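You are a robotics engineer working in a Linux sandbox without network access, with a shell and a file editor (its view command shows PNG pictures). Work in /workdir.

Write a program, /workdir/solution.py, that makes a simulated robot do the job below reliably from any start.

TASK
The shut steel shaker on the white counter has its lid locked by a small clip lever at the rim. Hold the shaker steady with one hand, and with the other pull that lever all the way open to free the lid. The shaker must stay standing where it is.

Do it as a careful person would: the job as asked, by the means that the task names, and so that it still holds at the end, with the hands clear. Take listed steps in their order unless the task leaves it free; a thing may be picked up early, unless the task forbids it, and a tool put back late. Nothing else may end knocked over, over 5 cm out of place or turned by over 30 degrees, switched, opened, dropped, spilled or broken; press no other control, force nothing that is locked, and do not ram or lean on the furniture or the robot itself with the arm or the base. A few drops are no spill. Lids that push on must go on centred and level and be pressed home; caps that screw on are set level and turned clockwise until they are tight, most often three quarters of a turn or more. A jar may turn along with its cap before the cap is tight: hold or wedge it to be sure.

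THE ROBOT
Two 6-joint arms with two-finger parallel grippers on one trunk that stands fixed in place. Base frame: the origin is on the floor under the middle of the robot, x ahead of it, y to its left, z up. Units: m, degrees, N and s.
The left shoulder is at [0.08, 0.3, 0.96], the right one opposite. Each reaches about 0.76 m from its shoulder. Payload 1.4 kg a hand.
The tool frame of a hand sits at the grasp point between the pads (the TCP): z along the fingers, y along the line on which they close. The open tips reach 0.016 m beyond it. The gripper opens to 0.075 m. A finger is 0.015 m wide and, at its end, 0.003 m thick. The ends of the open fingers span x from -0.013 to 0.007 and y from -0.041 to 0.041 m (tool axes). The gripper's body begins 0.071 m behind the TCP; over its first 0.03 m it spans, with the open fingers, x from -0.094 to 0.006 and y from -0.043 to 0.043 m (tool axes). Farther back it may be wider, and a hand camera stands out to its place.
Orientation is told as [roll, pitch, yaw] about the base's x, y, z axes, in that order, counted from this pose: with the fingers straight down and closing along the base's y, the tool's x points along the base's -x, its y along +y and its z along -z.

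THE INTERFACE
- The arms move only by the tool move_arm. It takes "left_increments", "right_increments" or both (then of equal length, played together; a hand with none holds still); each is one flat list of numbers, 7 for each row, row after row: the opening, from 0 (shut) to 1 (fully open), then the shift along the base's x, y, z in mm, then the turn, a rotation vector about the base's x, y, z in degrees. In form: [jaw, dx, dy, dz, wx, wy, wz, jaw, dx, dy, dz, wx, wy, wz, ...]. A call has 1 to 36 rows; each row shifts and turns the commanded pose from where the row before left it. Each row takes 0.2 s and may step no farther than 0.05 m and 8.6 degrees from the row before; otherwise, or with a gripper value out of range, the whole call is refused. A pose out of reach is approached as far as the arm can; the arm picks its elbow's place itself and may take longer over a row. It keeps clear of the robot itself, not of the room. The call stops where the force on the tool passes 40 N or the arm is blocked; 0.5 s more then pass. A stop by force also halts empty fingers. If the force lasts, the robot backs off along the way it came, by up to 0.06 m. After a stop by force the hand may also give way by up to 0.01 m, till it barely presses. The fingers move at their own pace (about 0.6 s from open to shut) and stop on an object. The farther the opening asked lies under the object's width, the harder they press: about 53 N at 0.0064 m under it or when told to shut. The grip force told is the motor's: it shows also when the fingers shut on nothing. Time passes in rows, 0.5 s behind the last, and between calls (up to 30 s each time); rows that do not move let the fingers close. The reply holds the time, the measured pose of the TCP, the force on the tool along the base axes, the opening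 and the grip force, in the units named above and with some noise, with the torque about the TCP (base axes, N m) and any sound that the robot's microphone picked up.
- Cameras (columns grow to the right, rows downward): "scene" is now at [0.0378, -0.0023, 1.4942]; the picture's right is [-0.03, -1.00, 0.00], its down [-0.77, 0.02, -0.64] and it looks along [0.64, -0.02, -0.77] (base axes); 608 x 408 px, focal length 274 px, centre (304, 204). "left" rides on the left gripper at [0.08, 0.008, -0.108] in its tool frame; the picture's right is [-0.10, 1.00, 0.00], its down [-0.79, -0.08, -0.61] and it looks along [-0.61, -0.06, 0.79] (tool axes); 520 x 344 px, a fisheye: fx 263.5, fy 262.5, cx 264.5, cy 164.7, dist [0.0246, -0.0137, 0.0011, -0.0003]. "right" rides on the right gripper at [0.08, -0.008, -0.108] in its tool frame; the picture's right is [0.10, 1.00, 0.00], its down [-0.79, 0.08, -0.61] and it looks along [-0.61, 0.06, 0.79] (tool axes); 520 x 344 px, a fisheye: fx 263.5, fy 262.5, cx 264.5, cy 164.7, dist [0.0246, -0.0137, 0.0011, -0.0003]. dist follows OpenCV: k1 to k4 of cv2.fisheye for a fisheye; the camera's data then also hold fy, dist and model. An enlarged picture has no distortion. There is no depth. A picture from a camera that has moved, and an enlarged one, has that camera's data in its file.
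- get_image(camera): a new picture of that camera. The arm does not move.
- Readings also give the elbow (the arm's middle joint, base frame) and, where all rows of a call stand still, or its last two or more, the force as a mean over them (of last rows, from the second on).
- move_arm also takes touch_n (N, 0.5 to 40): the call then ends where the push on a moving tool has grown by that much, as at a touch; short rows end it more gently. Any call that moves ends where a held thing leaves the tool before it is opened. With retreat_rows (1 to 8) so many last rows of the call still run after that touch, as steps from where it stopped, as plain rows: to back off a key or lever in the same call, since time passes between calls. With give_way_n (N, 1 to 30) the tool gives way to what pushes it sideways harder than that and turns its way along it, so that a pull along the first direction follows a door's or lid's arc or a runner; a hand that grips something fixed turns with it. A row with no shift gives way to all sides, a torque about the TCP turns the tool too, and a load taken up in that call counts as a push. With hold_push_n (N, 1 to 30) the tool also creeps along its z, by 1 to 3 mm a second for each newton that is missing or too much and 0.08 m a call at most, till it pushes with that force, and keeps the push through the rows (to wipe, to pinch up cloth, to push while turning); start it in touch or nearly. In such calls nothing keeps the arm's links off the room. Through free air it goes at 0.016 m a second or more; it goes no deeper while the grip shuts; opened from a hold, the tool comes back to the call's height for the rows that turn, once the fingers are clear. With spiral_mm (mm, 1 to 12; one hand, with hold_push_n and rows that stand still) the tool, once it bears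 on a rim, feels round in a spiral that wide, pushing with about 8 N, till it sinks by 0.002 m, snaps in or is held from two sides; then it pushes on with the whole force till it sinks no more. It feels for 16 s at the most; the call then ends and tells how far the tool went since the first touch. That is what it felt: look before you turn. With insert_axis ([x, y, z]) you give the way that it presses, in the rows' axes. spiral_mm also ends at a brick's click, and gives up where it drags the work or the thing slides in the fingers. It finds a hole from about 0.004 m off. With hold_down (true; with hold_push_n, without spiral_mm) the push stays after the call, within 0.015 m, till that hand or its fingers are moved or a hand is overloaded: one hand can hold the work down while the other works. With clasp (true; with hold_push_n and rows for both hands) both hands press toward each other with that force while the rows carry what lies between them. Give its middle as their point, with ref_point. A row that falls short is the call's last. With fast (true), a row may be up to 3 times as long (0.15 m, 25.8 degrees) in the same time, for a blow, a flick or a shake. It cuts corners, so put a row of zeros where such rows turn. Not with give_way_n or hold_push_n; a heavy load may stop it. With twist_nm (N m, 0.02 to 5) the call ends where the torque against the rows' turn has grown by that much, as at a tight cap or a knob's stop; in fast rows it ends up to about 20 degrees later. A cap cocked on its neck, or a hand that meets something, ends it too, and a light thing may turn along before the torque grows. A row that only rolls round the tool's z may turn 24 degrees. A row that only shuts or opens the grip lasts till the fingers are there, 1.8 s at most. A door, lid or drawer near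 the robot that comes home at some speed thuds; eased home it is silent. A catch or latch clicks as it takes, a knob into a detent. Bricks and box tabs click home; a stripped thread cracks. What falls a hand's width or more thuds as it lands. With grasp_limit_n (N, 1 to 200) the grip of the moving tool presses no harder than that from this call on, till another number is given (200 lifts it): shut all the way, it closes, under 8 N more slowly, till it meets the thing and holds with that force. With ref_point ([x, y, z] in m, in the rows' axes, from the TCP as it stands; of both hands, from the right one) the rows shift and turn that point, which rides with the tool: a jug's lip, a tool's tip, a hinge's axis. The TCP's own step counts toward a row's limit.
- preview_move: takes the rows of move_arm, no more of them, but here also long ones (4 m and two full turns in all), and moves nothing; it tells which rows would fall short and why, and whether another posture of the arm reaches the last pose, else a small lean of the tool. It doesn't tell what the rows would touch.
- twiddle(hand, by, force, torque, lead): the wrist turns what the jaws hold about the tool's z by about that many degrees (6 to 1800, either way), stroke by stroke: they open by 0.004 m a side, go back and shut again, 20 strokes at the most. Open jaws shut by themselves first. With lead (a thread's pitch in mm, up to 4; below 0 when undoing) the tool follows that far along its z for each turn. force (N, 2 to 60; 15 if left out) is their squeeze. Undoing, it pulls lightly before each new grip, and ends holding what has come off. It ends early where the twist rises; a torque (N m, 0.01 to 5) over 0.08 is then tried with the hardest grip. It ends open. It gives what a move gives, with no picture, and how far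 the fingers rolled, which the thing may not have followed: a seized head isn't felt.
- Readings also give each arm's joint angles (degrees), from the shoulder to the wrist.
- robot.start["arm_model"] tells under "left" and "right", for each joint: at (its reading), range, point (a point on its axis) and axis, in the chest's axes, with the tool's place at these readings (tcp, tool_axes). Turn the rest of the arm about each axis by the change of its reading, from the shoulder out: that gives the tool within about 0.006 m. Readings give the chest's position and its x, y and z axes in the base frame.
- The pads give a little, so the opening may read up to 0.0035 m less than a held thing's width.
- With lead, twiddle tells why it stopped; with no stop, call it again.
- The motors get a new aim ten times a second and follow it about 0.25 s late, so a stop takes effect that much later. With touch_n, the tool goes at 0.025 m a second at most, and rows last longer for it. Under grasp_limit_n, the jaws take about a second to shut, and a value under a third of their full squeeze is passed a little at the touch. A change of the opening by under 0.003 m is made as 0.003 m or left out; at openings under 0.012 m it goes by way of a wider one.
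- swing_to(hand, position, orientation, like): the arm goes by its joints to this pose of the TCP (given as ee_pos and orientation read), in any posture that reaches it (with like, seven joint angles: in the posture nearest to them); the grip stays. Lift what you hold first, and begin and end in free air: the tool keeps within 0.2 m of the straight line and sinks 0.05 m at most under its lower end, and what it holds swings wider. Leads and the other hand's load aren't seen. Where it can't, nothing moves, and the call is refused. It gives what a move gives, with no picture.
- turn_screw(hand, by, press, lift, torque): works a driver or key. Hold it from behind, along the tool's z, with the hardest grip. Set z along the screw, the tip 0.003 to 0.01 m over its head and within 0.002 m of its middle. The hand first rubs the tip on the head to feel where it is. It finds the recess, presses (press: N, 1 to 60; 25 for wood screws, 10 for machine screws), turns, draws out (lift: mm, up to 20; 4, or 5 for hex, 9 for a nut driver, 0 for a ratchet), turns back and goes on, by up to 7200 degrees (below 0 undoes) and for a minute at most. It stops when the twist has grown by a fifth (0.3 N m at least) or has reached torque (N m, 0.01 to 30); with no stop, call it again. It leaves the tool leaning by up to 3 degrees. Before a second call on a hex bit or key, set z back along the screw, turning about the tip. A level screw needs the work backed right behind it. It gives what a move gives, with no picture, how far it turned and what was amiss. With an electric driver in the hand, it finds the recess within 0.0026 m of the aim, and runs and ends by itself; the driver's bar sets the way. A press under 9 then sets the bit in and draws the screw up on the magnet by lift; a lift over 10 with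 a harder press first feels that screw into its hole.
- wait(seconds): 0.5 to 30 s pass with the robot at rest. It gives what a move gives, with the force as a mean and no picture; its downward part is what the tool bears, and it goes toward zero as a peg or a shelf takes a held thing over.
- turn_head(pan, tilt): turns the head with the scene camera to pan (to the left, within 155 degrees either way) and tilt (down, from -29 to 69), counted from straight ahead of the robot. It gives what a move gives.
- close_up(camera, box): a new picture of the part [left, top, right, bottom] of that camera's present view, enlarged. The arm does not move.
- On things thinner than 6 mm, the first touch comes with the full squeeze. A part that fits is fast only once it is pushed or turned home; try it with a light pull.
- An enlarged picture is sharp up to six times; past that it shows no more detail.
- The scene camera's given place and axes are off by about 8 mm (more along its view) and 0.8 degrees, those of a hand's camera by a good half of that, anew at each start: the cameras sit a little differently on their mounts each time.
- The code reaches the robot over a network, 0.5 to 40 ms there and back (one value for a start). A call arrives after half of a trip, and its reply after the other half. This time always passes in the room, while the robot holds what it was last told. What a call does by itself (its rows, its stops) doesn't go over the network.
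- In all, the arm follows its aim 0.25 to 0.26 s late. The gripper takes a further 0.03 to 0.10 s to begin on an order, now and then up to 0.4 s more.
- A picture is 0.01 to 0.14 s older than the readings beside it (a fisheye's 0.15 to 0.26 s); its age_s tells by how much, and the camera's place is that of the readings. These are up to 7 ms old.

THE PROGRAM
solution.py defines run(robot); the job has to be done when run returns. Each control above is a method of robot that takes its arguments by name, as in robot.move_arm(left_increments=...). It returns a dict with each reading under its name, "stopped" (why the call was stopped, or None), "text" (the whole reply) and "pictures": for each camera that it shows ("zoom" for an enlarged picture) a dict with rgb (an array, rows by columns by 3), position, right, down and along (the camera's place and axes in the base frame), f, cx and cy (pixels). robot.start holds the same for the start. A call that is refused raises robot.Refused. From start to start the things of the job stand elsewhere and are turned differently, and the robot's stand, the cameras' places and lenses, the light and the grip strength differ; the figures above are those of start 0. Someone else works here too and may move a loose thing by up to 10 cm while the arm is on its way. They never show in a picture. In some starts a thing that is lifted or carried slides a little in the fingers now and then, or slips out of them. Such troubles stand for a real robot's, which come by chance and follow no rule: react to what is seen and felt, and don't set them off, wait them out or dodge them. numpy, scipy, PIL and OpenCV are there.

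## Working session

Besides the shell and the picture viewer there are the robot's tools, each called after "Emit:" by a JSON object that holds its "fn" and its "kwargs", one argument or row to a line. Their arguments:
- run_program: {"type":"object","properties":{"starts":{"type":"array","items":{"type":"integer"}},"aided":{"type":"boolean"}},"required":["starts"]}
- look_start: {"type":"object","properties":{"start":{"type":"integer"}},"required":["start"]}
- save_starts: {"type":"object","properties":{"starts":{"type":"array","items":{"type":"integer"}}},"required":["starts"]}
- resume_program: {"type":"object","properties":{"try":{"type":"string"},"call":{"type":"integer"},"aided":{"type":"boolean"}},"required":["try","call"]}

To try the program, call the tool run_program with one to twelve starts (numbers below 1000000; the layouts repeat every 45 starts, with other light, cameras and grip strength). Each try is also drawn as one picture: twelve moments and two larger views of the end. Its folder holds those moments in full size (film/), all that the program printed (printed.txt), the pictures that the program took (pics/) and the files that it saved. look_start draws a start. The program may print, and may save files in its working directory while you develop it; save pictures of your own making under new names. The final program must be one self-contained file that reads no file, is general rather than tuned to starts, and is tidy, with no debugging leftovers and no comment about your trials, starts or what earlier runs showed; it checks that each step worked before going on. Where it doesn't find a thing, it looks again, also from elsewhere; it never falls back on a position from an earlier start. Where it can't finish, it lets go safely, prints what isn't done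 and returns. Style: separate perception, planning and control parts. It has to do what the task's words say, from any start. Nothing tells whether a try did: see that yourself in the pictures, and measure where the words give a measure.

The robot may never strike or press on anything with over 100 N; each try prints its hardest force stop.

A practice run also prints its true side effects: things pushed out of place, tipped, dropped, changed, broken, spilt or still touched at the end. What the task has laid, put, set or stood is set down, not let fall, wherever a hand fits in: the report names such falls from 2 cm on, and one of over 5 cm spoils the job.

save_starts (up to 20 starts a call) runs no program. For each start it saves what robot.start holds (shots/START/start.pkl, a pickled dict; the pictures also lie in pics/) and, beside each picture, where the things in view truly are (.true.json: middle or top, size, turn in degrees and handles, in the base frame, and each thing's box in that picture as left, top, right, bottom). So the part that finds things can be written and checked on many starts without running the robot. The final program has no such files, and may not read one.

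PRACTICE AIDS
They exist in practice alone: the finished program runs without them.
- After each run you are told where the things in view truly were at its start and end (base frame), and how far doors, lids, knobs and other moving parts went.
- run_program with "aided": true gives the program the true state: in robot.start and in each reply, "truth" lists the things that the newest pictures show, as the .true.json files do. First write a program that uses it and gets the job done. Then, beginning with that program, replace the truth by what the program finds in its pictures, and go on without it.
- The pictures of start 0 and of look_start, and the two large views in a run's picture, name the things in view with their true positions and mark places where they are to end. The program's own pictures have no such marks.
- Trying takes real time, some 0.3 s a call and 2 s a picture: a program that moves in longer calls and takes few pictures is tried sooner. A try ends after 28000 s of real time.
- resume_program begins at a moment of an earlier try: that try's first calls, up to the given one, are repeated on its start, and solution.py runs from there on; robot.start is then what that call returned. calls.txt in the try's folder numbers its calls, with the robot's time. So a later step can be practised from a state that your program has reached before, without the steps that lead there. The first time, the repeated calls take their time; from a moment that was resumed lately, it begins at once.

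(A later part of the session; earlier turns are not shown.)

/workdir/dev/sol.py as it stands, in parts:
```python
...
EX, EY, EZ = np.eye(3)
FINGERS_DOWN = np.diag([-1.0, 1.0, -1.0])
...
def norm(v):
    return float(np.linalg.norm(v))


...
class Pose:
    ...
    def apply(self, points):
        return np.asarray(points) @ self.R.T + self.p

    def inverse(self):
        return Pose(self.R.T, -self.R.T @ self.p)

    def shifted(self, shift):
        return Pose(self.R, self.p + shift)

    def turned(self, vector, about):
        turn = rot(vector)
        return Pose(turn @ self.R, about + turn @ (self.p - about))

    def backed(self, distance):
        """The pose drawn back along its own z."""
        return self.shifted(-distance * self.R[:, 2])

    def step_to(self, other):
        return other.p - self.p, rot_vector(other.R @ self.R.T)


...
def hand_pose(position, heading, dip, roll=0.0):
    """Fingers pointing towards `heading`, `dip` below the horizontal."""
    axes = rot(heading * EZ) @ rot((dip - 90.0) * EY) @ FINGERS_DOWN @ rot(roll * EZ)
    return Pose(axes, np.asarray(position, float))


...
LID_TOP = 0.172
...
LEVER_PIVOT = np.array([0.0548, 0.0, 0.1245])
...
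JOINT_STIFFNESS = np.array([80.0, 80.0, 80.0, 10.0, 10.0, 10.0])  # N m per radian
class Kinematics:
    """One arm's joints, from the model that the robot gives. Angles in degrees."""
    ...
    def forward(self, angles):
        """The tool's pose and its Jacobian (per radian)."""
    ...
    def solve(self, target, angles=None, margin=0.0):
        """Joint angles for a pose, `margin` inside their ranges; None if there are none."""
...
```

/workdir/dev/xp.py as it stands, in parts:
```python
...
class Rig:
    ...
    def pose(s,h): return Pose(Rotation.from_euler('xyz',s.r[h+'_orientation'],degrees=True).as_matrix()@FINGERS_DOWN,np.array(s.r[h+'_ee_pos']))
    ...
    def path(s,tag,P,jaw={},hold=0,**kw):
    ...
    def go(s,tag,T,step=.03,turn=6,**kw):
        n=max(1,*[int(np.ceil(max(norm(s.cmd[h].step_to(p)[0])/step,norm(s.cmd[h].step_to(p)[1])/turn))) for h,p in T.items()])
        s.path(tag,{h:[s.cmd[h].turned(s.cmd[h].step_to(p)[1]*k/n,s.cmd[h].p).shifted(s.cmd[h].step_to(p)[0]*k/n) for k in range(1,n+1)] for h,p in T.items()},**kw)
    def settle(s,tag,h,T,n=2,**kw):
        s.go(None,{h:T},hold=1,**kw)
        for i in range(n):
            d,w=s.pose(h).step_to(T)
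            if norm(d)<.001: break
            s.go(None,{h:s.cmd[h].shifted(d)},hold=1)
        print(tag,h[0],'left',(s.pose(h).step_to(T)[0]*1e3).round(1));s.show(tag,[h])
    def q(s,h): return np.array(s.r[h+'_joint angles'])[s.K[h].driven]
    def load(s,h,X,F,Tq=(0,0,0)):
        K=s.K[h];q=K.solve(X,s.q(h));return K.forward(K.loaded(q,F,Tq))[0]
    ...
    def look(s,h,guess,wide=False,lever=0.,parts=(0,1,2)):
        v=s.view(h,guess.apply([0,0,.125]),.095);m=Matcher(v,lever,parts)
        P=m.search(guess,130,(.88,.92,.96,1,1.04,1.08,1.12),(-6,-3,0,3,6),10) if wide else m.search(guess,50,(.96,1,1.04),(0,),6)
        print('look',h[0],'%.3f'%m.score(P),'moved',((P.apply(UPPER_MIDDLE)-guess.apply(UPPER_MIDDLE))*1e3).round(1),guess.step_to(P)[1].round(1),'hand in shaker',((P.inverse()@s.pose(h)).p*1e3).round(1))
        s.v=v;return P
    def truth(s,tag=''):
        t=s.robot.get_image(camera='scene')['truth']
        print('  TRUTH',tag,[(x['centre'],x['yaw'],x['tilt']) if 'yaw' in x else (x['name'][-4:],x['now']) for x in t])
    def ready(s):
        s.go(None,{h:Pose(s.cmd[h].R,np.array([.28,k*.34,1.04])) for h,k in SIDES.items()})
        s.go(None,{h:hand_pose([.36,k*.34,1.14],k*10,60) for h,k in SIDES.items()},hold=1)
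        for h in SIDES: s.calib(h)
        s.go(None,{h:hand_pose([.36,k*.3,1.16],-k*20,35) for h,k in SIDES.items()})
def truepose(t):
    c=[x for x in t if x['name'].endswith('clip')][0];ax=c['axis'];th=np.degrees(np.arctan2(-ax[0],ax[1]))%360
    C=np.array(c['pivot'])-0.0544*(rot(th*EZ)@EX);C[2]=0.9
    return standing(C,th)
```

```bash
cd /workdir/dev; cat > kp2.py <<'E'
import sys,pickle
from sol import *
np.set_printoptions(precision=2,suppress=True,linewidth=200)
start,log=pickle.load(open(sys.argv[1]+'/log.pkl','rb'))
for tag,cmd,r in log:
    if not tag: continue
    for h in sys.argv[2:]:
        K=Kinematics(start,h);q=np.array(r[h+'_joint angles'])[K.driven]
        X=Pose(Rotation.from_euler('xyz',r[h+'_orientation'],degrees=True).as_matrix()@FINGERS_DOWN,np.array(r[h+'_ee_pos']))
        q0=K.solve(X,q);qc=K.solve(Pose(*cmd[h]),q)
        if qc is None or q0 is None: print(tag,'noIK');continue
        J=K.forward(q)[1];tau=-J.T@np.r_[r[h+'_contact_force'],r[h+'_moment']]
        print('%-8s'%tag,h[0],'dq',qc-q0,'tau',tau,'K dq',np.radians(qc-q0)*JOINT_STIFFNESS)
E
python kp2.py ../runs/012_start0 left | tail -14; python kp2.py ../runs/010_start0 left | tail -9;  python kp2.py ../runs/010_start0 right | head -9
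```

```text
view     l dq [-0.43  0.4  -1.48  0.97 -0.66 -0.37] tau [-0.01  0.31  1.11  0.8   0.03 -0.  ] K dq [-0.6   0.55 -2.07  0.17 -0.11 -0.07]
view     l dq [-0.    0.36 -1.64  0.79 -0.15  0.19] tau [ 0.26 -0.48 -1.27 -0.87 -0.06 -0.06] K dq [-0.    0.5  -2.29  0.14 -0.03  0.03]
touch    l dq [-0.03  0.32 -1.55  0.83 -0.07  0.2 ] tau [ 0.26 -0.4  -0.85 -0.57 -0.07  0.01] K dq [-0.04  0.44 -2.17  0.14 -0.01  0.04]
press    l dq [-0.02  0.27 -1.46  0.78 -0.07  0.2 ] tau [-0.4  -0.17 -0.9  -0.65  0.16 -0.08] K dq [-0.03  0.38 -2.03  0.14 -0.01  0.04]
grip     l dq [ 0.14 -0.19 -0.47  1.08  0.54  0.31] tau [ 0.47  0.76  0.17  0.   -0.05  0.02] K dq [ 0.2  -0.27 -0.65  0.19  0.09  0.05]
turn0.2  l dq [-0.   -0.09 -0.34 -0.75 -0.26 -0.04] tau [-0.24  1.6   1.07  0.37  0.12 -0.04] K dq [-0.01 -0.13 -0.47 -0.13 -0.04 -0.01]
turn0.4  l dq [ 0.08 -0.27 -0.57 -1.45 -0.23 -0.03] tau [ 0.08  0.93  0.37 -0.02 -0.03 -0.03] K dq [ 0.11 -0.37 -0.8  -0.25 -0.04 -0.01]
turn0.6  l dq [ 0.05 -0.26 -1.03 -2.09 -0.41 -0.07] tau [ 0.44  0.73  0.38  0.   -0.14  0.02] K dq [ 0.06 -0.36 -1.44 -0.37 -0.07 -0.01]
turn0.8  l dq [ 0.05 -0.47 -1.27 -2.63 -0.45 -0.06] tau [ 0.5  -0.   -0.01 -0.08 -0.12 -0.01] K dq [ 0.07 -0.66 -1.77 -0.46 -0.08 -0.01]
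turn1.0  l dq [ 0.02 -0.64 -1.46 -3.44 -0.73 -0.08] tau [ 0.53  0.25 -0.09 -0.23 -0.14 -0.03] K dq [ 0.03 -0.89 -2.04 -0.6  -0.13 -0.01]
turn1.2  l dq [ 0.09 -0.75 -1.93 -3.74 -0.71 -0.05] tau [ 0.22 -0.38 -0.66 -0.5  -0.09 -0.1 ] K dq [ 0.12 -1.05 -2.7  -0.65 -0.12 -0.01]
turn1.5  l dq [ 0.08 -0.99 -2.07 -5.35 -0.98 -0.06] tau [ 0.98 -2.06 -3.2  -1.96 -0.26 -0.07] K dq [ 0.11 -1.39 -2.88 -0.93 -0.17 -0.01]
open     l dq [-0.03  0.06 -0.64  1.09  0.21  0.03] tau [ 0.03  1.47  1.47  0.76  0.08 -0.  ] K dq [-0.04  0.09 -0.9   0.19  0.04  0.01]
press16  l dq [-0.02  0.45 -1.69  1.13  0.04  0.23] tau [-0.42 -0.44 -0.31 -0.11  0.14 -0.05] K dq [-0.03  0.63 -2.36  0.2   0.01  0.04]
press20  l dq [-0.02  0.45 -1.69  1.13  0.04  0.23] tau [ 0.14 -0.27 -0.39 -0.2  -0.06  0.01] K dq [-0.03  0.63 -2.36  0.2   0.01  0.04]
grip     l dq [ 0.    0.35 -1.8   1.46 -0.05  0.25] tau [-0.13  0.22  0.96  0.72  0.04  0.09] K dq [ 0.    0.49 -2.52  0.25 -0.01  0.04]
pull3    l dq [-0.13  0.43  0.17  3.33  0.37  0.18] tau [-0.14  0.4   0.85  0.6   0.12  0.07] K dq [-0.18  0.59  0.24  0.58  0.06  0.03]
pull5    l dq [-0.12  1.03 -0.16  6.56  0.6   0.18] tau [-0.22  1.62  2.67  1.61  0.03  0.08] K dq [-0.17  1.44 -0.23  1.15  0.1   0.03]
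pull7    l dq [-0.2   1.49 -0.11  9.35  0.84  0.17] tau [ 0.24  2.    2.67  1.6  -0.03  0.07] K dq [-0.27  2.09 -0.16  1.63  0.15  0.03]
pull9    l dq [-0.33  1.88  0.46 11.18  1.06  0.24] tau [-0.17  2.58  3.2   1.87  0.11  0.  ] K dq [-0.46  2.62  0.64  1.95  0.19  0.04]
pull11   l dq [-0.46  2.45  0.97 12.46  1.17  0.2 ] tau [-0.72  3.42  3.82  2.1   0.28  0.01] K dq [-0.65  3.42  1.35  2.18  0.2   0.04]
pull13   l dq [-0.64  3.27  1.38 15.65  1.62  0.12] tau [0.19 1.1  1.71 1.07 0.01 0.09] K dq [-0.89  4.57  1.93  2.73  0.28  0.02]
view     r dq [-0.02  0.58 -2.11  1.45 -0.15  0.01] tau [ 0.67  0.77  0.19 -0.19 -0.17  0.01] K dq [-0.03  0.81 -2.95  0.25 -0.03  0.  ]
view     r dq [-0.02  0.54 -2.05  1.41 -0.06  0.06] tau [-0.14  0.2  -0.25 -0.32  0.08 -0.04] K dq [-0.02  0.76 -2.87  0.25 -0.01  0.01]
touch    r dq [-0.31 -0.31 -0.67  2.56 -0.35 -0.46] tau [ 0.32  0.4   1.71  1.21 -0.24  0.09] K dq [-0.44 -0.43 -0.93  0.45 -0.06 -0.08]
press4   r dq [-0.25  1.16  0.36  7.06  0.07 -0.1 ] tau [-0.38  1.81  1.34  0.6   0.19  0.  ] K dq [-0.35  1.63  0.5   1.23  0.01 -0.02]
press8   r dq [-0.19  2.58  1.46 11.45  0.52  0.09] tau [-0.29  4.41  4.4   2.2   0.15  0.01] K dq [-0.26  3.6   2.04  2.    0.09  0.02]
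press12  r dq [-0.26  4.12  2.68 18.4   1.2  -0.13] tau [ 0.12  0.28  0.24  0.16 -0.02 -0.01] K dq [-0.37  5.75  3.74  3.21  0.21 -0.02]
press16  r dq [-0.29  5.32  5.7  19.08  1.68  0.36] tau [-0.08  0.17 -0.15 -0.12  0.05 -0.01] K dq [-0.4   7.43  7.96  3.33  0.29  0.06]
press20  r dq [-0.03  6.56  6.58 23.59  2.63  0.46] tau [-0.38  0.36 -0.86 -0.73  0.26 -0.01] K dq [-0.04  9.16  9.18  4.12  0.46  0.08]
grip     r dq [ 0.04  0.09  0.17 -0.57  0.01  0.02] tau [ 0.1  -0.11 -0.7  -0.48  0.03  0.02] K dq [ 0.05  0.12  0.24 -0.1   0.    0.  ]
```

```bash
cd /workdir; cat > solution.py <<'E'
import sys,os; sys.path.insert(0,'/workdir/dev')
from xp import *
def run(robot):
    b=Rig(robot); S=truepose(robot.start['truth']); b.ready()
    H,P='right','left'; beta=80
    G=hand_pose(LID_TOP*EZ,beta+180,25); G=G.shifted(-G.R@[.005,0,.013])
    b.go('view',{H:S@G.backed(.10)},hold=1); SH=b.look(H,S,True)
    T=hand_pose([.058,0,.159],180,25); T=T.backed(.015)
    b.go('view',{P:S@T.backed(.08)},hold=1,jaw={P:.4}); SP=b.look(P,S,True)
    b.settle('near',H,SH@G.shifted(.012*EZ),jaw={H:.25}); SH=b.look(H,SH)
    b.go('touch',{H:SH@G},step=.004,hold=2)
    b.go('press',{H:b.load(H,SH@G,-7*EZ)},step=.008,turn=2,hold=2)
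    b.settle('near',P,SP@T.backed(.02)); SP=b.look(P,SP)
    b.settle('at',P,SP@T,step=.008,n=4); SP=b.look(P,SP)
    b.go('grip',{P:b.cmd[P]},hold=4,jaw={P:0}); b.truth(); b.look(P,SP)
    X=b.pose(P)
    for f in (3,6,9,12,15,18,21,24):
        b.go('turn%.1f'%f,{P:X.turned(f*SP.R[:,1],SP.apply(LEVER_PIVOT+[0,0,.02]))},step=.005,turn=1,hold=2); print('   moved',*[(SP.R.T@x).round(4) for x in X.step_to(b.pose(P))], 'M',(SP.R.T@b.r[P+'_moment']).round(2),'F',(SP.R.T@b.r[P+'_contact_force']).round(2)); b.truth()
    b.look(P,SP,parts=(0,2))
    b.go('open',{P:b.pose(P)},hold=4,jaw={P:.4}); b.truth(); b.look(P,SP,parts=(0,2))
E
```

```text
(no output)
```

Emit:
{"fn": "run_program", "kwargs": {
  "starts": [0],
  "aided": true
}}

```text
start 0: the program ran to its end; ended at 49 s after 53 calls; force stops 0; side effects: shaker hand lid is still touched; picture: runs/013_start0/film.png
truly, at the start (base frame, m): front steel shaker middle [0.564, -0.084, 0.982], turned -172.0 degrees; front steel shaker clip middle [0.522, -0.039, 1.05], turned to 0.0 degrees (shut 0.0, open 50.0); front steel shaker lid middle [0.563, -0.078, 1.058], turned to -0.0 degrees (shut 0.0, open 105.0)
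truly, at the end (base frame, m): front steel shaker middle [0.565, -0.085, 0.982], turned -173.0 degrees; front steel shaker clip middle [0.519, -0.034, 1.048], turned to 16.4 degrees (shut 0.0, open 50.0); front steel shaker lid middle [0.565, -0.079, 1.058], turned to -0.0 degrees (shut 0.0, open 105.0)
truly, parts that move: front steel shaker clip turns from 0 (shut) to 50 (open) degrees: 0 at the start, 0 to 16.4 on the way, 16.4 at the end; front steel shaker lid turns from 0 (shut) to 105 (open) degrees: -0 at the start, -0 to -0 on the way, -0 at the end
0006  0.0001 -0.0007] [-0.3502  2.9071  0.0307] M [ 0.02 -0.39 -0.04] F [-5.09 -1.98  5.47]
  TRUTH  [([0.564, -0.084, 0.982], -172.0, 0), ('clip', 1.0), (' lid', -0.0)]
turn6.0 t=36.6 l err_tool=[-0.6  0.4  1.6] F=[1.5, -2.2, 3.8] M=[0.23, 0.23, 0.07] o=0.0158 g=53.2 
   moved [ 0.0004 -0.0004 -0.0017] [-0.5387  6.2226  0.1123] M [ 0.   -0.33  0.05] F [-2.63  0.21  3.82]
  TRUTH  [([0.564, -0.084, 0.982], -172.0, 0), ('clip', 1.2), (' lid', -0.0)]
turn9.0 t=38.2 l err_tool=[-1.   0.9  2.2] F=[0.8, -1.7, 4.1] M=[0.24, 0.19, 0.09] o=0.0158 g=53.2 
   moved [ 0.0009 -0.001  -0.0024] [-0.5705  9.4263  0.3259] M [-0.03 -0.31  0.07] F [-1.78  0.33  4.13]
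  TRUTH  [([0.564, -0.084, 0.982], -172.0, 0), ('clip', 2.3), (' lid', -0.0)]
turn12.0 t=39.7 l err_tool=[-0.8  1.   2. ] F=[1.1, -1.0, 3.7] M=[0.2, 0.15, 0.08] o=0.0158 g=52.7 
   moved [ 0.002  -0.001  -0.0034] [-0.5485 12.2646  0.3346] M [-0.03 -0.25  0.06] F [-1.49 -0.34  3.68]
  TRUTH  [([0.564, -0.084, 0.982], -172.0, 0), ('clip', 4.8), (' lid', -0.0)]
turn15.0 t=41.3 l err_tool=[-0.6  0.8  2. ] F=[0.0, -0.9, 3.2] M=[0.15, 0.15, 0.03] o=0.0158 g=52.6 
   moved [ 0.003  -0.0008 -0.0046] [-0.5847 15.1138  0.2279] M [ 0.   -0.21  0.01] F [-0.65  0.4   3.24]
  TRUTH  [([0.565, -0.084, 0.982], -172.0, 0), ('clip', 7.7), (' lid', -0.0)]
turn18.0 t=42.9 l err_tool=[-0.6  1.1  1.9] F=[0.4, -0.4, 2.1] M=[0.15, 0.12, 0.08] o=0.0158 g=53.2 
   moved [ 0.0039 -0.0011 -0.0056] [-0.5563 18.1164  0.1398] M [-0.02 -0.2   0.07] F [-0.57 -0.15  2.09]
  TRUTH  [([0.565, -0.085, 0.982], -173.0, 0), ('clip', 10.6), (' lid', -0.0)]
turn21.0 t=44.4 l err_tool=[-0.4  0.5  1.2] F=[-0.6, 0.2, 2.4] M=[0.07, 0.08, 0.01] o=0.0158 g=53.0 
   moved [ 0.0055 -0.0005 -0.0068] [-0.6184 21.1365  0.3401] M [ 0.01 -0.11  0.  ] F [0.56 0.11 2.42]
  TRUTH  [([0.565, -0.085, 0.982], -173.0, 0), ('clip', 13.6), (' lid', -0.0)]
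turn24.0 t=46.2 l err_tool=[-0.   1.1  0.5] F=[-1.1, 0.7, 2.4] M=[0.13, 0.08, 0.14] o=0.0158 g=53.3 
   moved [ 0.0069 -0.0011 -0.0083] [-0.6754 23.7766  0.5282] M [-0.03 -0.16  0.13] F [1.27 0.12 2.42]
  TRUTH  [([0.565, -0.085, 0.982], -173.0, 0), ('clip', 16.3), (' lid', -0.0)]
look l 0.248 moved [ 4.7  1.3 -1.1] [0.4 0.1 1.1] hand in shaker [ 80.1   0.2 158.6]
open    t=48.8 l err_tool=[ 1.7 -0.1  0.7] F=[-1.4, 0.8, 0.5] M=[0.01, 0.06, 0.02] o=0.0297 g=0.0 
  TRUTH  [([0.565, -0.085, 0.982], -173.0, 0), ('clip', 16.4), (' lid', -0.0)]
look l 0.253 moved [ 4.6  0.2 -0.3] [0.5 0.1 0.7] hand in shaker [ 80.1   0.  155.9]
```

```bash
cd /workdir; tail -42 runs/013_start0/printed.txt | cut -c1-300
```

```text
near r left [-1.1 -0.5  0.1]
near    t=17.8 r err_tool=[0.4 0.1 3.3] F=[1.8, 0.6, 0.9] M=[-0.04, 0.0, 0.01] o=0.0185 g=0.1 
look r 0.253 moved [ 0.2 -0.   2.5] [ 0.3 -0.1  1.9] hand in shaker [  1.7   8.2 191.4]
touch   t=20.4 r err_tool=[-2.7  0.7  2.7] F=[2.5, 1.2, 2.8] M=[0.01, 0.13, -0.04] o=0.0185 g=0.1 
press   t=23.1 r err_tool=[-66.6  -5.1  -1.4] F=[-0.9, -0.4, 5.7] M=[0.06, -0.07, -0.01] o=0.0185 g=0.8 
near l left [-0.8  0.6 -1.2]
near    t=26.2 l err_tool=[ 0.5 -1.4  1.4] F=[-0.4, 0.7, 0.2] M=[-0.01, -0.04, -0.02] o=0.03 g=0.1 
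look l 0.275 moved [-1.6  3.2  3.3] [-1.1 -1.3 -0.2] hand in shaker [ 84.3   1.3 174.4]
at l left [-0.1 -0.1  0.1]
at      t=29.5 l err_tool=[-0.8 -0.2 -1. ] F=[-0.7, 1.3, 1.5] M=[0.05, 0.06, 0.03] o=0.03 g=0.2 
look l 0.277 moved [-0.6 -0.7 -0. ] [-0.1 -0.3 -0.2] hand in shaker [ 71.5  -0.9 165.5]
grip    t=32.3 l err_tool=[-1.6  0.2 -0.5] F=[0.3, 0.1, 3.0] M=[0.06, 0.11, 0.01] o=0.0155 g=52.7 
  TRUTH  [([0.564, -0.083, 0.982], -172.0, 0), ('clip', -0.0), (' lid', -0.0)]
look l 0.270 moved [0.2 0.9 0.1] [0.2 0.1 0. ] hand in shaker [ 70.3  -0.5 165.8]
turn3.0 t=35.0 l err_tool=[-0.4 -0.1  0.4] F=[4.7, -2.5, 5.6] M=[0.27, 0.29, -0.01] o=0.0158 g=53.0 
   moved [ 0.0006  0.0001 -0.0007] [-0.3502  2.9071  0.0307] M [ 0.02 -0.39 -0.04] F [-5.09 -1.98  5.47]
  TRUTH  [([0.564, -0.084, 0.982], -172.0, 0), ('clip', 1.0), (' lid', -0.0)]
turn6.0 t=36.6 l err_tool=[-0.6  0.4  1.6] F=[1.5, -2.2, 3.8] M=[0.23, 0.23, 0.07] o=0.0158 g=53.2 
   moved [ 0.0004 -0.0004 -0.0017] [-0.5387  6.2226  0.1123] M [ 0.   -0.33  0.05] F [-2.63  0.21  3.82]
  TRUTH  [([0.564, -0.084, 0.982], -172.0, 0), ('clip', 1.2), (' lid', -0.0)]
turn9.0 t=38.2 l err_tool=[-1.   0.9  2.2] F=[0.8, -1.7, 4.1] M=[0.24, 0.19, 0.09] o=0.0158 g=53.2 
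   moved [ 0.0009 -0.001  -0.0024] [-0.5705  9.4263  0.3259] M [-0.03 -0.31  0.07] F [-1.78  0.33  4.13]
  TRUTH  [([0.564, -0.084, 0.982], -172.0, 0), ('clip', 2.3), (' lid', -0.0)]
turn12.0 t=39.7 l err_tool=[-0.8  1.   2. ] F=[1.1, -1.0, 3.7] M=[0.2, 0.15, 0.08] o=0.0158 g=52.7 
   moved [ 0.002  -0.001  -0.0034] [-0.5485 12.2646  0.3346] M [-0.03 -0.25  0.06] F [-1.49 -0.34  3.68]
  TRUTH  [([0.564, -0.084, 0.982], -172.0, 0), ('clip', 4.8), (' lid', -0.0)]
turn15.0 t=41.3 l err_tool=[-0.6  0.8  2. ] F=[0.0, -0.9, 3.2] M=[0.15, 0.15, 0.03] o=0.0158 g=52.6 
   moved [ 0.003  -0.0008 -0.0046] [-0.5847 15.1138  0.2279] M [ 0.   -0.21  0.01] F [-0.65  0.4   3.24]
  TRUTH  [([0.565, -0.084, 0.982], -172.0, 0), ('clip', 7.7), (' lid', -0.0)]
turn18.0 t=42.9 l err_tool=[-0.6  1.1  1.9] F=[0.4, -0.4, 2.1] M=[0.15, 0.12, 0.08] o=0.0158 g=53.2 
   moved [ 0.0039 -0.0011 -0.0056] [-0.5563 18.1164  0.1398] M [-0.02 -0.2   0.07] F [-0.57 -0.15  2.09]
  TRUTH  [([0.565, -0.085, 0.982], -173.0, 0), ('clip', 10.6), (' lid', -0.0)]
turn21.0 t=44.4 l err_tool=[-0.4  0.5  1.2] F=[-0.6, 0.2, 2.4] M=[0.07, 0.08, 0.01] o=0.0158 g=53.0 
   moved [ 0.0055 -0.0005 -0.0068] [-0.6184 21.1365  0.3401] M [ 0.01 -0.11  0.  ] F [0.56 0.11 2.42]
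  TRUTH  [([0.565, -0.085, 0.982], -173.0, 0), ('clip', 13.6), (' lid', -0.0)]
turn24.0 t=46.2 l err_tool=[-0.   1.1  0.5] F=[-1.1, 0.7, 2.4] M=[0.13, 0.08, 0.14] o=0.0158 g=53.3 
   moved [ 0.0069 -0.0011 -0.0083] [-0.6754 23.7766  0.5282] M [-0.03 -0.16  0.13] F [1.27 0.12 2.42]
  TRUTH  [([0.565, -0.085, 0.982], -173.0, 0), ('clip', 16.3), (' lid', -0.0)]
look l 0.248 moved [ 4.7  1.3 -1.1] [0.4 0.1 1.1] hand in shaker [ 80.1   0.2 158.6]
open    t=48.8 l err_tool=[ 1.7 -0.1  0.7] F=[-1.4, 0.8, 0.5] M=[0.01, 0.06, 0.02] o=0.0297 g=0.0 
  TRUTH  [([0.565, -0.085, 0.982], -173.0, 0), ('clip', 16.4), (' lid', -0.0)]
look l 0.253 moved [ 4.6  0.2 -0.3] [0.5 0.1 0.7] hand in shaker [ 80.1   0.  155.9]
```

```bash
cd /workdir/dev; python - <<'E'
import pickle
from sol import *
start,log=pickle.load(open('../runs/013_start0/log.pkl','rb'))
for tag,cmd,r in log[-10:]:
    print(tag,[x.get('now') for x in r.get('truth',[])], r.get('left_moment'), [k for k in r if 'mean' in k or 'sound' in k])
print(start['arm_model']['left']['range'])
print(log[-7][2]['text'])
E
cat reach.py
```

```text
grip [None, -0.0, -0.0] [0.06, 0.11, 0.01] ['left_mean force', 'right_mean force']
turn3.0 [None, 1.0, -0.0] [0.27, 0.29, -0.01] ['left_mean force', 'right_mean force']
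turn6.0 [None, 1.2, -0.0] [0.23, 0.23, 0.07] ['left_mean force', 'right_mean force']
turn9.0 [None, 2.3, -0.0] [0.24, 0.19, 0.09] ['left_mean force', 'right_mean force']
turn12.0 [None, 4.8, -0.0] [0.2, 0.15, 0.08] ['left_mean force', 'right_mean force']
turn15.0 [None, 7.7, -0.0] [0.15, 0.15, 0.03] ['left_mean force', 'right_mean force']
turn18.0 [None, 10.6, -0.0] [0.15, 0.12, 0.08] ['left_mean force', 'right_mean force']
turn21.0 [None, 13.6, -0.0] [0.07, 0.08, 0.01] ['left_mean force', 'right_mean force']
turn24.0 [None, 16.3, -0.0] [0.13, 0.08, 0.14] ['left_mean force', 'right_mean force']
open [None, 16.4, -0.0] [0.01, 0.06, 0.02] ['left_mean force', 'right_mean force']
[[-148.0, 173.0], [-88.0, 118.0], [0.0, 0.0], [2.0, 175.0], [-88.0, 88.0], [2.0, 178.0], [-118.0, 118.0]]
clock: 38.2
left_ee_pos: [0.5186, -0.0289, 1.0631]
left_orientation: [17.3, -74.1, -61.4]
left_contact_force: [0.8, -1.7, 4.1]
left_mean force: [1.59, -1.61, 3.19]
left_moment: [0.24, 0.19, 0.09]
left_opening: 0.0158
left_grasp_force: 53.2
left_joint angles: [33.4, 16.9, 0.0, 96.9, -8.4, 80.3, -7.5]
left_elbow: [0.1409, 0.2468, 1.2131]
right_ee_pos: [0.5632, -0.0797, 1.0773]
right_orientation: [1.6, -64.8, 35.6]
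right_contact_force: [-0.7, -0.1, 5.5]
right_mean force: [-1.22, -0.32, 6.43]
right_moment: [0.02, -0.11, -0.02]
right_opening: 0.0185
right_grasp_force: 0.3
right_joint angles: [19.3, 18.6, 0.0, 82.8, 14.9, 73.7, -7.2]
right_elbow: [0.1579, -0.266, 1.21]
left joints allow a turn about the tool's z of: [110.0, -120.0]
chest position: [-0.0003, 0.0001, 0.9598]
chest axes: [[1.0, 0.0, 0.0002], [0.0, 1.0, -0.0001], [-0.0002, 0.0001, 1.0]]
head pan, tilt: [-1.6, 50.0]
import json,pickle
from kin import *
d=pickle.load(open('../shots/0/start.pkl','rb'))
K={s:Kin(d,s) for s in('left','right')}
L=[]
for s in range(45):
    t=json.load(open(f'../shots/{s}/pics/000_scene.true.json'))['things']
    b=t[0];c=t[1];ax=c['axis'];th=np.degrees(np.arctan2(-ax[0],ax[1]))%360
    u=np.array([np.cos(np.radians(th)),np.sin(np.radians(th)),0]);C=np.array(c['pivot'])-0.0544*u;C[2]=0.9
    L.append((C,th))
    out=f'{s} {C[:2].round(3)} {th:.0f} '
    for side in K:
        ok=[dip for dip in range(0,91,10) if K[side].ik(C+0.065*u+[0,0,.166],handR(th+180,dip))[1]<1e-3]
        out+=f' clip {side[0]} {ok[0] if ok else None}..{ok[-1] if ok else None}'
    for side in K:
        sh=np.array([.08,.3 if side=='left' else -.3]);az=np.degrees(np.arctan2(*(C[:2]-sh)[::-1]))
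        ok=[dip for dip in range(0,91,10) if K[side].ik(C+[0,0,.175]-0.016*handR(az,dip)[:,2],handR(az,dip))[1]<1e-3]
        ok2=[a for a in range(60,301,10) if K[side].ik(C+[0,0,.13]-0.045*handR(a+180,0)[:,2],handR(a+180,10))[1]<1e-3]
        out+=f' | top {side[0]} from {(az+180)%360:.0f} dip {ok[-1] if ok else None} V {ok2[0] if ok2 else None}..{ok2[-1] if ok2 else None}'
    print(out)
pickle.dump(L,open('layouts.pkl','wb'))
```

```bash
cd /workdir; cat > solution.py <<'E'
import sys,os; sys.path.insert(0,'/workdir/dev')
from xp import *
def lev(b): return [x['now'] for x in b.r['truth'] if x['name'].endswith('clip')][0]
def body(b): x=b.r['truth'][0]; return x['centre'],x['yaw'],x['tilt']
def run(robot):
    b=Rig(robot); S=truepose(robot.start['truth']); b.ready()
    H,P='right','left'; beta=80
    G=hand_pose(LID_TOP*EZ,beta+180,25); G=G.shifted(-G.R@[.005,0,.013])
    b.go('view',{H:S@G.backed(.10)},hold=1); SH=b.look(H,S,True)
    T=hand_pose([.058,0,.159],180,25); T=T.backed(.015)
    b.go('view',{P:S@T.backed(.08)},hold=1,jaw={P:.4}); SP=b.look(P,S,True)
    b.settle('near',H,SH@G.shifted(.012*EZ),jaw={H:.25}); SH=b.look(H,SH)
    b.go('touch',{H:SH@G},step=.004,hold=2)
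    b.go('press',{H:b.load(H,SH@G,-7*EZ)},step=.008,turn=2,hold=2)
    for dip,x,z in ((25,.058,.159),(25,.057,.152),(25,.055,.147),(25,.055,.141),(10,.057,.160),(10,.056,.153),(10,.055,.147),(40,.055,.147),(40,.055,.140)):
        T=hand_pose([x,0,z],180,dip).backed(.015)
        b.settle(None,P,SP@T.backed(.02)); SP=b.look(P,SP)
        b.settle(None,P,SP@T,step=.008,n=4); SP=b.look(P,SP)
        print('=== placement',dip,x,z,'tip at',((SP.inverse()@b.pose(P)).backed(-.015).p*1e3).round(1))
        X=b.pose(P); C=b.cmd[P]
        for lim in (16,22,30,40,200):
            b.go(None,{P:C},hold=5,jaw={P:0},grasp_limit_n=lim); o=b.r[P+'_opening'],b.r[P+'_grasp_force']
            b.go(None,{P:C.turned(8*SP.R[:,1],SP.apply(LEVER_PIVOT+[0,0,.025]))},turn=2,hold=2); a=lev(b)
            print('   grip',o,'lever',a,'M',(SP.R.T@b.r[P+'_moment']).round(2),'F',(SP.R.T@b.r[P+'_mean force']).round(1),body(b))
            b.go(None,{P:C},turn=2,hold=1)
            if a>2.5: break
        b.go(None,{P:C.turned(-3*SP.R[:,1],SP.apply(LEVER_PIVOT+[0,0,.025]))},turn=2,hold=1)
        b.go(None,{P:b.cmd[P]},hold=3,jaw={P:.4},grasp_limit_n=200); print('   back',lev(b),body(b))
        b.go(None,{P:b.cmd[P].backed(.02)})
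E
sed -i "s/        print(tag,h\[0\],'left',(s.pose(h).step_to(T)\[0\]\*1e3).round(1));s.show(tag,\[h\])/        if tag: print(tag,h[0],'left',(s.pose(h).step_to(T)[0]*1e3).round(1));s.show(tag,[h])/" dev/xp.py; grep -n "'left',(s" dev/xp.py
```

```text
34:        if tag: print(tag,h[0],'left',(s.pose(h).step_to(T)[0]*1e3).round(1));s.show(tag,[h])
```

Emit:
{"fn": "run_program", "kwargs": {
  "starts": [0],
  "aided": true
}}

```text
start 0: the program crashed; ended at 223 s after 170 calls; force stops 0; side effects: shaker hand clip is still touched; picture: runs/014_start0/film.png
truly, at the start (base frame, m): front steel shaker middle [0.564, -0.084, 0.982], turned -172.0 degrees; front steel shaker clip middle [0.522, -0.039, 1.05], turned to 0.0 degrees (shut 0.0, open 50.0); front steel shaker lid middle [0.563, -0.078, 1.058], turned to -0.0 degrees (shut 0.0, open 105.0)
truly, at the end (base frame, m): front steel shaker middle [0.556, -0.087, 0.982], turned -169.0 degrees; front steel shaker clip middle [0.512, -0.044, 1.05], turned to 1.1 degrees (shut 0.0, open 50.0); front steel shaker lid middle [0.555, -0.081, 1.058], turned to -0.0 degrees (shut 0.0, open 105.0)
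truly, parts that move: front steel shaker clip turns from 0 (shut) to 50 (open) degrees: 0 at the start, 0 to 6.8 on the way, 1.1 at the end; front steel shaker lid turns from 0 (shut) to 105 (open) degrees: -0 at the start, -0 to 0.1 on the way, -0 at the end
083, 0.982], -172.0, 0)
   grip (0.0158, 31.1) lever 1.0 M [-0.02 -0.28  0.05] F [-3.6 -0.9  3.1] ([0.561, -0.084, 0.982], -172.0, 0)
   grip (0.0158, 31.9) lever 1.5 M [-0.01 -0.33  0.01] F [-3.9 -0.5  2.9] ([0.561, -0.084, 0.982], -172.0, 0)
   grip (0.0155, 53.6) lever 6.4 M [-0.12 -0.25 -0.04] F [-1.1 -0.2  3.9] ([0.561, -0.084, 0.982], -172.0, 0)
   back 0.0 ([0.56, -0.087, 0.982], -168.0, 0)
look l 0.257 moved [ 0.3 -2.   0.2] [-0.1 -0.1  3.6] hand in shaker [ 87.2  -7.7 161.1]
look l 0.254 moved [-2.2 -3.8  0.7] [0.2 0.2 1.4] hand in shaker [ 68.9  -5.2 141.3]
=== placement 25 0.055 0.141 tip at [ 55.3  -4.8 135.1]
   grip (0.0155, 15.2) lever 0.6 M [-0.01 -0.15  0.03] F [-8.3  0.1  1.5] ([0.56, -0.088, 0.982], -167.0, 0)
   grip (0.0155, 21.0) lever 0.6 M [-0.04 -0.23  0.02] F [-3.5  0.1  2.5] ([0.557, -0.086, 0.982], -168.0, 0)
   grip (0.0155, 31.1) lever 1.0 M [-0.07 -0.2   0.04] F [-3.2  0.   3.2] ([0.557, -0.086, 0.982], -168.0, 0)
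   grip (0.0155, 32.0) lever 0.9 M [-0.02 -0.29 -0.04] F [-3.1 -0.5  2.4] ([0.557, -0.086, 0.982], -168.0, 0)
   grip (0.0152, 52.6) lever 6.0 M [-0.06 -0.27  0.01] F [-2.3  0.1  2.8] ([0.557, -0.086, 0.982], -168.0, 0)
   back 0.0 ([0.557, -0.087, 0.982], -168.0, 0)
look l 0.287 moved [-0.1  4.  -0.7] [ 0.3  0.3 -0.6] hand in shaker [ 90.4   4.5 167.1]
look l 0.263 moved [0.7 1.7 0.2] [-0.2 -0.3  0.1] hand in shaker [ 71.7   1.8 160.5]
=== placement 10 0.057 0.16 tip at [ 56.9   1.8 157.9]
   grip (0.0158, 16.1) lever 1.1 M [-0.05 -0.23  0.01] F [-3.4  0.4  2.7] ([0.556, -0.087, 0.982], -168.0, 0)
   grip (0.0158, 20.9) lever 3.7 M [ 0.02 -0.23 -0.01] F [-1.7  0.1  2.7] ([0.557, -0.087, 0.982], -168.0, 0)
   back 0.0 ([0.557, -0.087, 0.982], -168.0, 0)
look l 0.293 moved [ 0.9 -0.8 -0.4] [ 0.1  0.1 -0.1] hand in shaker [ 91.   -0.5 163.9]
look l 0.267 moved [-1.7 -1.2 -0.1] [-0.1 -0.2 -0.2] hand in shaker [ 69.9  -2.  154.7]
=== placement 10 0.056 0.153 tip at [ 55.2  -2.1 152.2]
Traceback (most recent call last):
  File "solution.py", line 24, in run
    print('   grip',o,'lever',a,'M',(SP.R.T@b.r[P+'_moment']).round(2),'F',(SP.R.T@b.r[P+'_mean force']).round(1),body(b))
                                                                                   ~~~^^^^^^^^^^^^^^^^^
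KeyError: 'left_mean force'
```

```bash
cd /workdir; grep -v "^look" runs/014_start0/printed.txt | cut -c1-200
```

```text
cam left [-0.003   0.001   0.0063]
cam right [-0.0023  0.0025  0.0031]
view    t=8.0 r err_tool=[9.3 1.4 0.9] F=[-2.8, -0.9, -2.1] M=[-0.07, -0.01, 0.07] o=0.0749 g=0.0 
view    t=12.8 l err_tool=[ 7.9 -0.7  0.8] F=[-2.8, 2.8, -2.2] M=[0.03, 0.09, -0.02] o=0.03 g=0.0 
near r left [-1.5 -0.7  2.1]
near    t=18.0 r err_tool=[ 2.4 -0.4  5.1] F=[1.9, 0.8, 1.5] M=[-0.05, 0.05, 0.03] o=0.0185 g=0.0 
touch   t=20.5 r err_tool=[-2.9  1.1  4.4] F=[3.0, 1.4, 3.6] M=[-0.02, 0.09, -0.03] o=0.0185 g=0.0 
press   t=23.3 r err_tool=[-66.7  -4.9  -0.7] F=[-0.8, -0.3, 5.1] M=[0.09, -0.14, -0.02] o=0.0185 g=0.6 
=== placement 25 0.058 0.159 tip at [ 57.7  -0.9 158.9]
   grip (0.0158, 15.4) lever 0.1 M [-0.01 -0.15  0.01] F [-4.3 -0.7  3.6] ([0.564, -0.084, 0.982], -172.0, 0)
   grip (0.0158, 20.6) lever 0.3 M [ 0.04 -0.22  0.01] F [-4.2 -0.8  3.5] ([0.564, -0.084, 0.982], -172.0, 0)
   grip (0.0158, 31.7) lever 0.7 M [ 0.01 -0.3   0.08] F [-4.  -0.6  3.8] ([0.564, -0.084, 0.982], -172.0, 0)
   grip (0.0158, 31.3) lever 0.5 M [ 0.03 -0.26  0.05] F [-3.4 -0.6  4. ] ([0.564, -0.084, 0.982], -172.0, 0)
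   grip (0.0158, 53.2) lever 1.5 M [-0.02 -0.31  0.06] F [-3.2 -0.7  4.1] ([0.564, -0.084, 0.982], -172.0, 0)
   back 0.0 ([0.564, -0.084, 0.982], -172.0, 0)
=== placement 25 0.057 0.152 tip at [ 57.4  -2.1 146.4]
   grip (0.0158, 15.5) lever 0.9 M [-0.03 -0.15 -0.01] F [-8.1 -1.7  1.3] ([0.564, -0.084, 0.982], -172.0, 0)
   grip (0.0155, 20.7) lever 0.7 M [-0.03 -0.21 -0.01] F [-5.  -1.3  1.8] ([0.562, -0.083, 0.982], -172.0, 0)
   grip (0.0155, 31.5) lever 1.4 M [-0.08 -0.28 -0.01] F [-6.5 -1.2  2.8] ([0.562, -0.083, 0.982], -172.0, 0)
   grip (0.0155, 30.8) lever 1.7 M [-0.06 -0.32 -0.01] F [-5.4 -1.5  2.2] ([0.561, -0.082, 0.982], -172.0, 0)
   grip (0.0155, 52.9) lever 6.8 M [-0.1  -0.27  0.03] F [-3.4 -0.4  3.1] ([0.561, -0.083, 0.982], -172.0, 0)
   back 0.1 ([0.561, -0.083, 0.982], -171.0, 0)
=== placement 25 0.055 0.147 tip at [ 54.5  -2.3 147.4]
   grip (0.0158, 14.8) lever 0.7 M [-0.01 -0.15  0.08] F [-2.9 -0.   2.4] ([0.561, -0.083, 0.982], -172.0, 0)
   grip (0.0158, 20.9) lever 0.7 M [-0.04 -0.27  0.07] F [-4.1 -0.6  2.6] ([0.561, -0.083, 0.982], -172.0, 0)
   grip (0.0158, 31.1) lever 1.0 M [-0.02 -0.28  0.05] F [-3.6 -0.9  3.1] ([0.561, -0.084, 0.982], -172.0, 0)
   grip (0.0158, 31.9) lever 1.5 M [-0.01 -0.33  0.01] F [-3.9 -0.5  2.9] ([0.561, -0.084, 0.982], -172.0, 0)
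   grip (0.0155, 53.6) lever 6.4 M [-0.12 -0.25 -0.04] F [-1.1 -0.2  3.9] ([0.561, -0.084, 0.982], -172.0, 0)
   back 0.0 ([0.56, -0.087, 0.982], -168.0, 0)
=== placement 25 0.055 0.141 tip at [ 55.3  -4.8 135.1]
   grip (0.0155, 15.2) lever 0.6 M [-0.01 -0.15  0.03] F [-8.3  0.1  1.5] ([0.56, -0.088, 0.982], -167.0, 0)
   grip (0.0155, 21.0) lever 0.6 M [-0.04 -0.23  0.02] F [-3.5  0.1  2.5] ([0.557, -0.086, 0.982], -168.0, 0)
   grip (0.0155, 31.1) lever 1.0 M [-0.07 -0.2   0.04] F [-3.2  0.   3.2] ([0.557, -0.086, 0.982], -168.0, 0)
   grip (0.0155, 32.0) lever 0.9 M [-0.02 -0.29 -0.04] F [-3.1 -0.5  2.4] ([0.557, -0.086, 0.982], -168.0, 0)
   grip (0.0152, 52.6) lever 6.0 M [-0.06 -0.27  0.01] F [-2.3  0.1  2.8] ([0.557, -0.086, 0.982], -168.0, 0)
   back 0.0 ([0.557, -0.087, 0.982], -168.0, 0)
=== placement 10 0.057 0.16 tip at [ 56.9   1.8 157.9]
   grip (0.0158, 16.1) lever 1.1 M [-0.05 -0.23  0.01] F [-3.4  0.4  2.7] ([0.556, -0.087, 0.982], -168.0, 0)
   grip (0.0158, 20.9) lever 3.7 M [ 0.02 -0.23 -0.01] F [-1.7  0.1  2.7] ([0.557, -0.087, 0.982], -168.0, 0)
   back 0.0 ([0.557, -0.087, 0.982], -168.0, 0)
=== placement 10 0.056 0.153 tip at [ 55.2  -2.1 152.2]
Traceback (most recent call last):
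  File "solution.py", line 24, in run
    print('   grip',o,'lever',a,'M',(SP.R.T@b.r[P+'_moment']).round(2),'F',(SP.R.T@b.r[P+'_mean force']).round(1),body(b))
                                                                                   ~~~^^^^^^^^^^^^^^^^^
KeyError: 'left_mean force'
```

```bash
cd /workdir/dev; cat > fr.py <<'E'
import sys,pickle
from sol import *
np.set_printoptions(precision=2,suppress=True,linewidth=200)
start,log=pickle.load(open(sys.argv[1]+'/log.pkl','rb'))
h=sys.argv[2];K=Kinematics(start,h);prev=None;pc=None
for n,(tag,cmd,r) in enumerate(log):
    q=np.array(r[h+'_joint angles'])[K.driven]
    X=Pose(Rotation.from_euler('xyz',r[h+'_orientation'],degrees=True).as_matrix()@FINGERS_DOWN,np.array(r[h+'_ee_pos']))
    q0=K.solve(X,q);qc=K.solve(Pose(*cmd[h]),q)
    if prev is not None and r[h+'_grasp_force']<3 and norm(qc-pc)>.01:
        print(n,'dcmd',qc-pc,'dq',q-prev,'lag',qc-q0,'model off',q0-q,r['stopped'] or '')
    prev=q;pc=qc
print(log[-1][2]['text'])
E
python fr.py ../runs/014_start0 left | cut -c1-220 | head -90
```

```text
Traceback (most recent call last):
  File "/workdir/dev/fr.py", line 10, in <module>
    if prev is not None and r[h+'_grasp_force']<3 and norm(qc-pc)>.01:
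                                                           ~~^~~
TypeError: unsupported operand type(s) for -: 'float' and 'NoneType'
```

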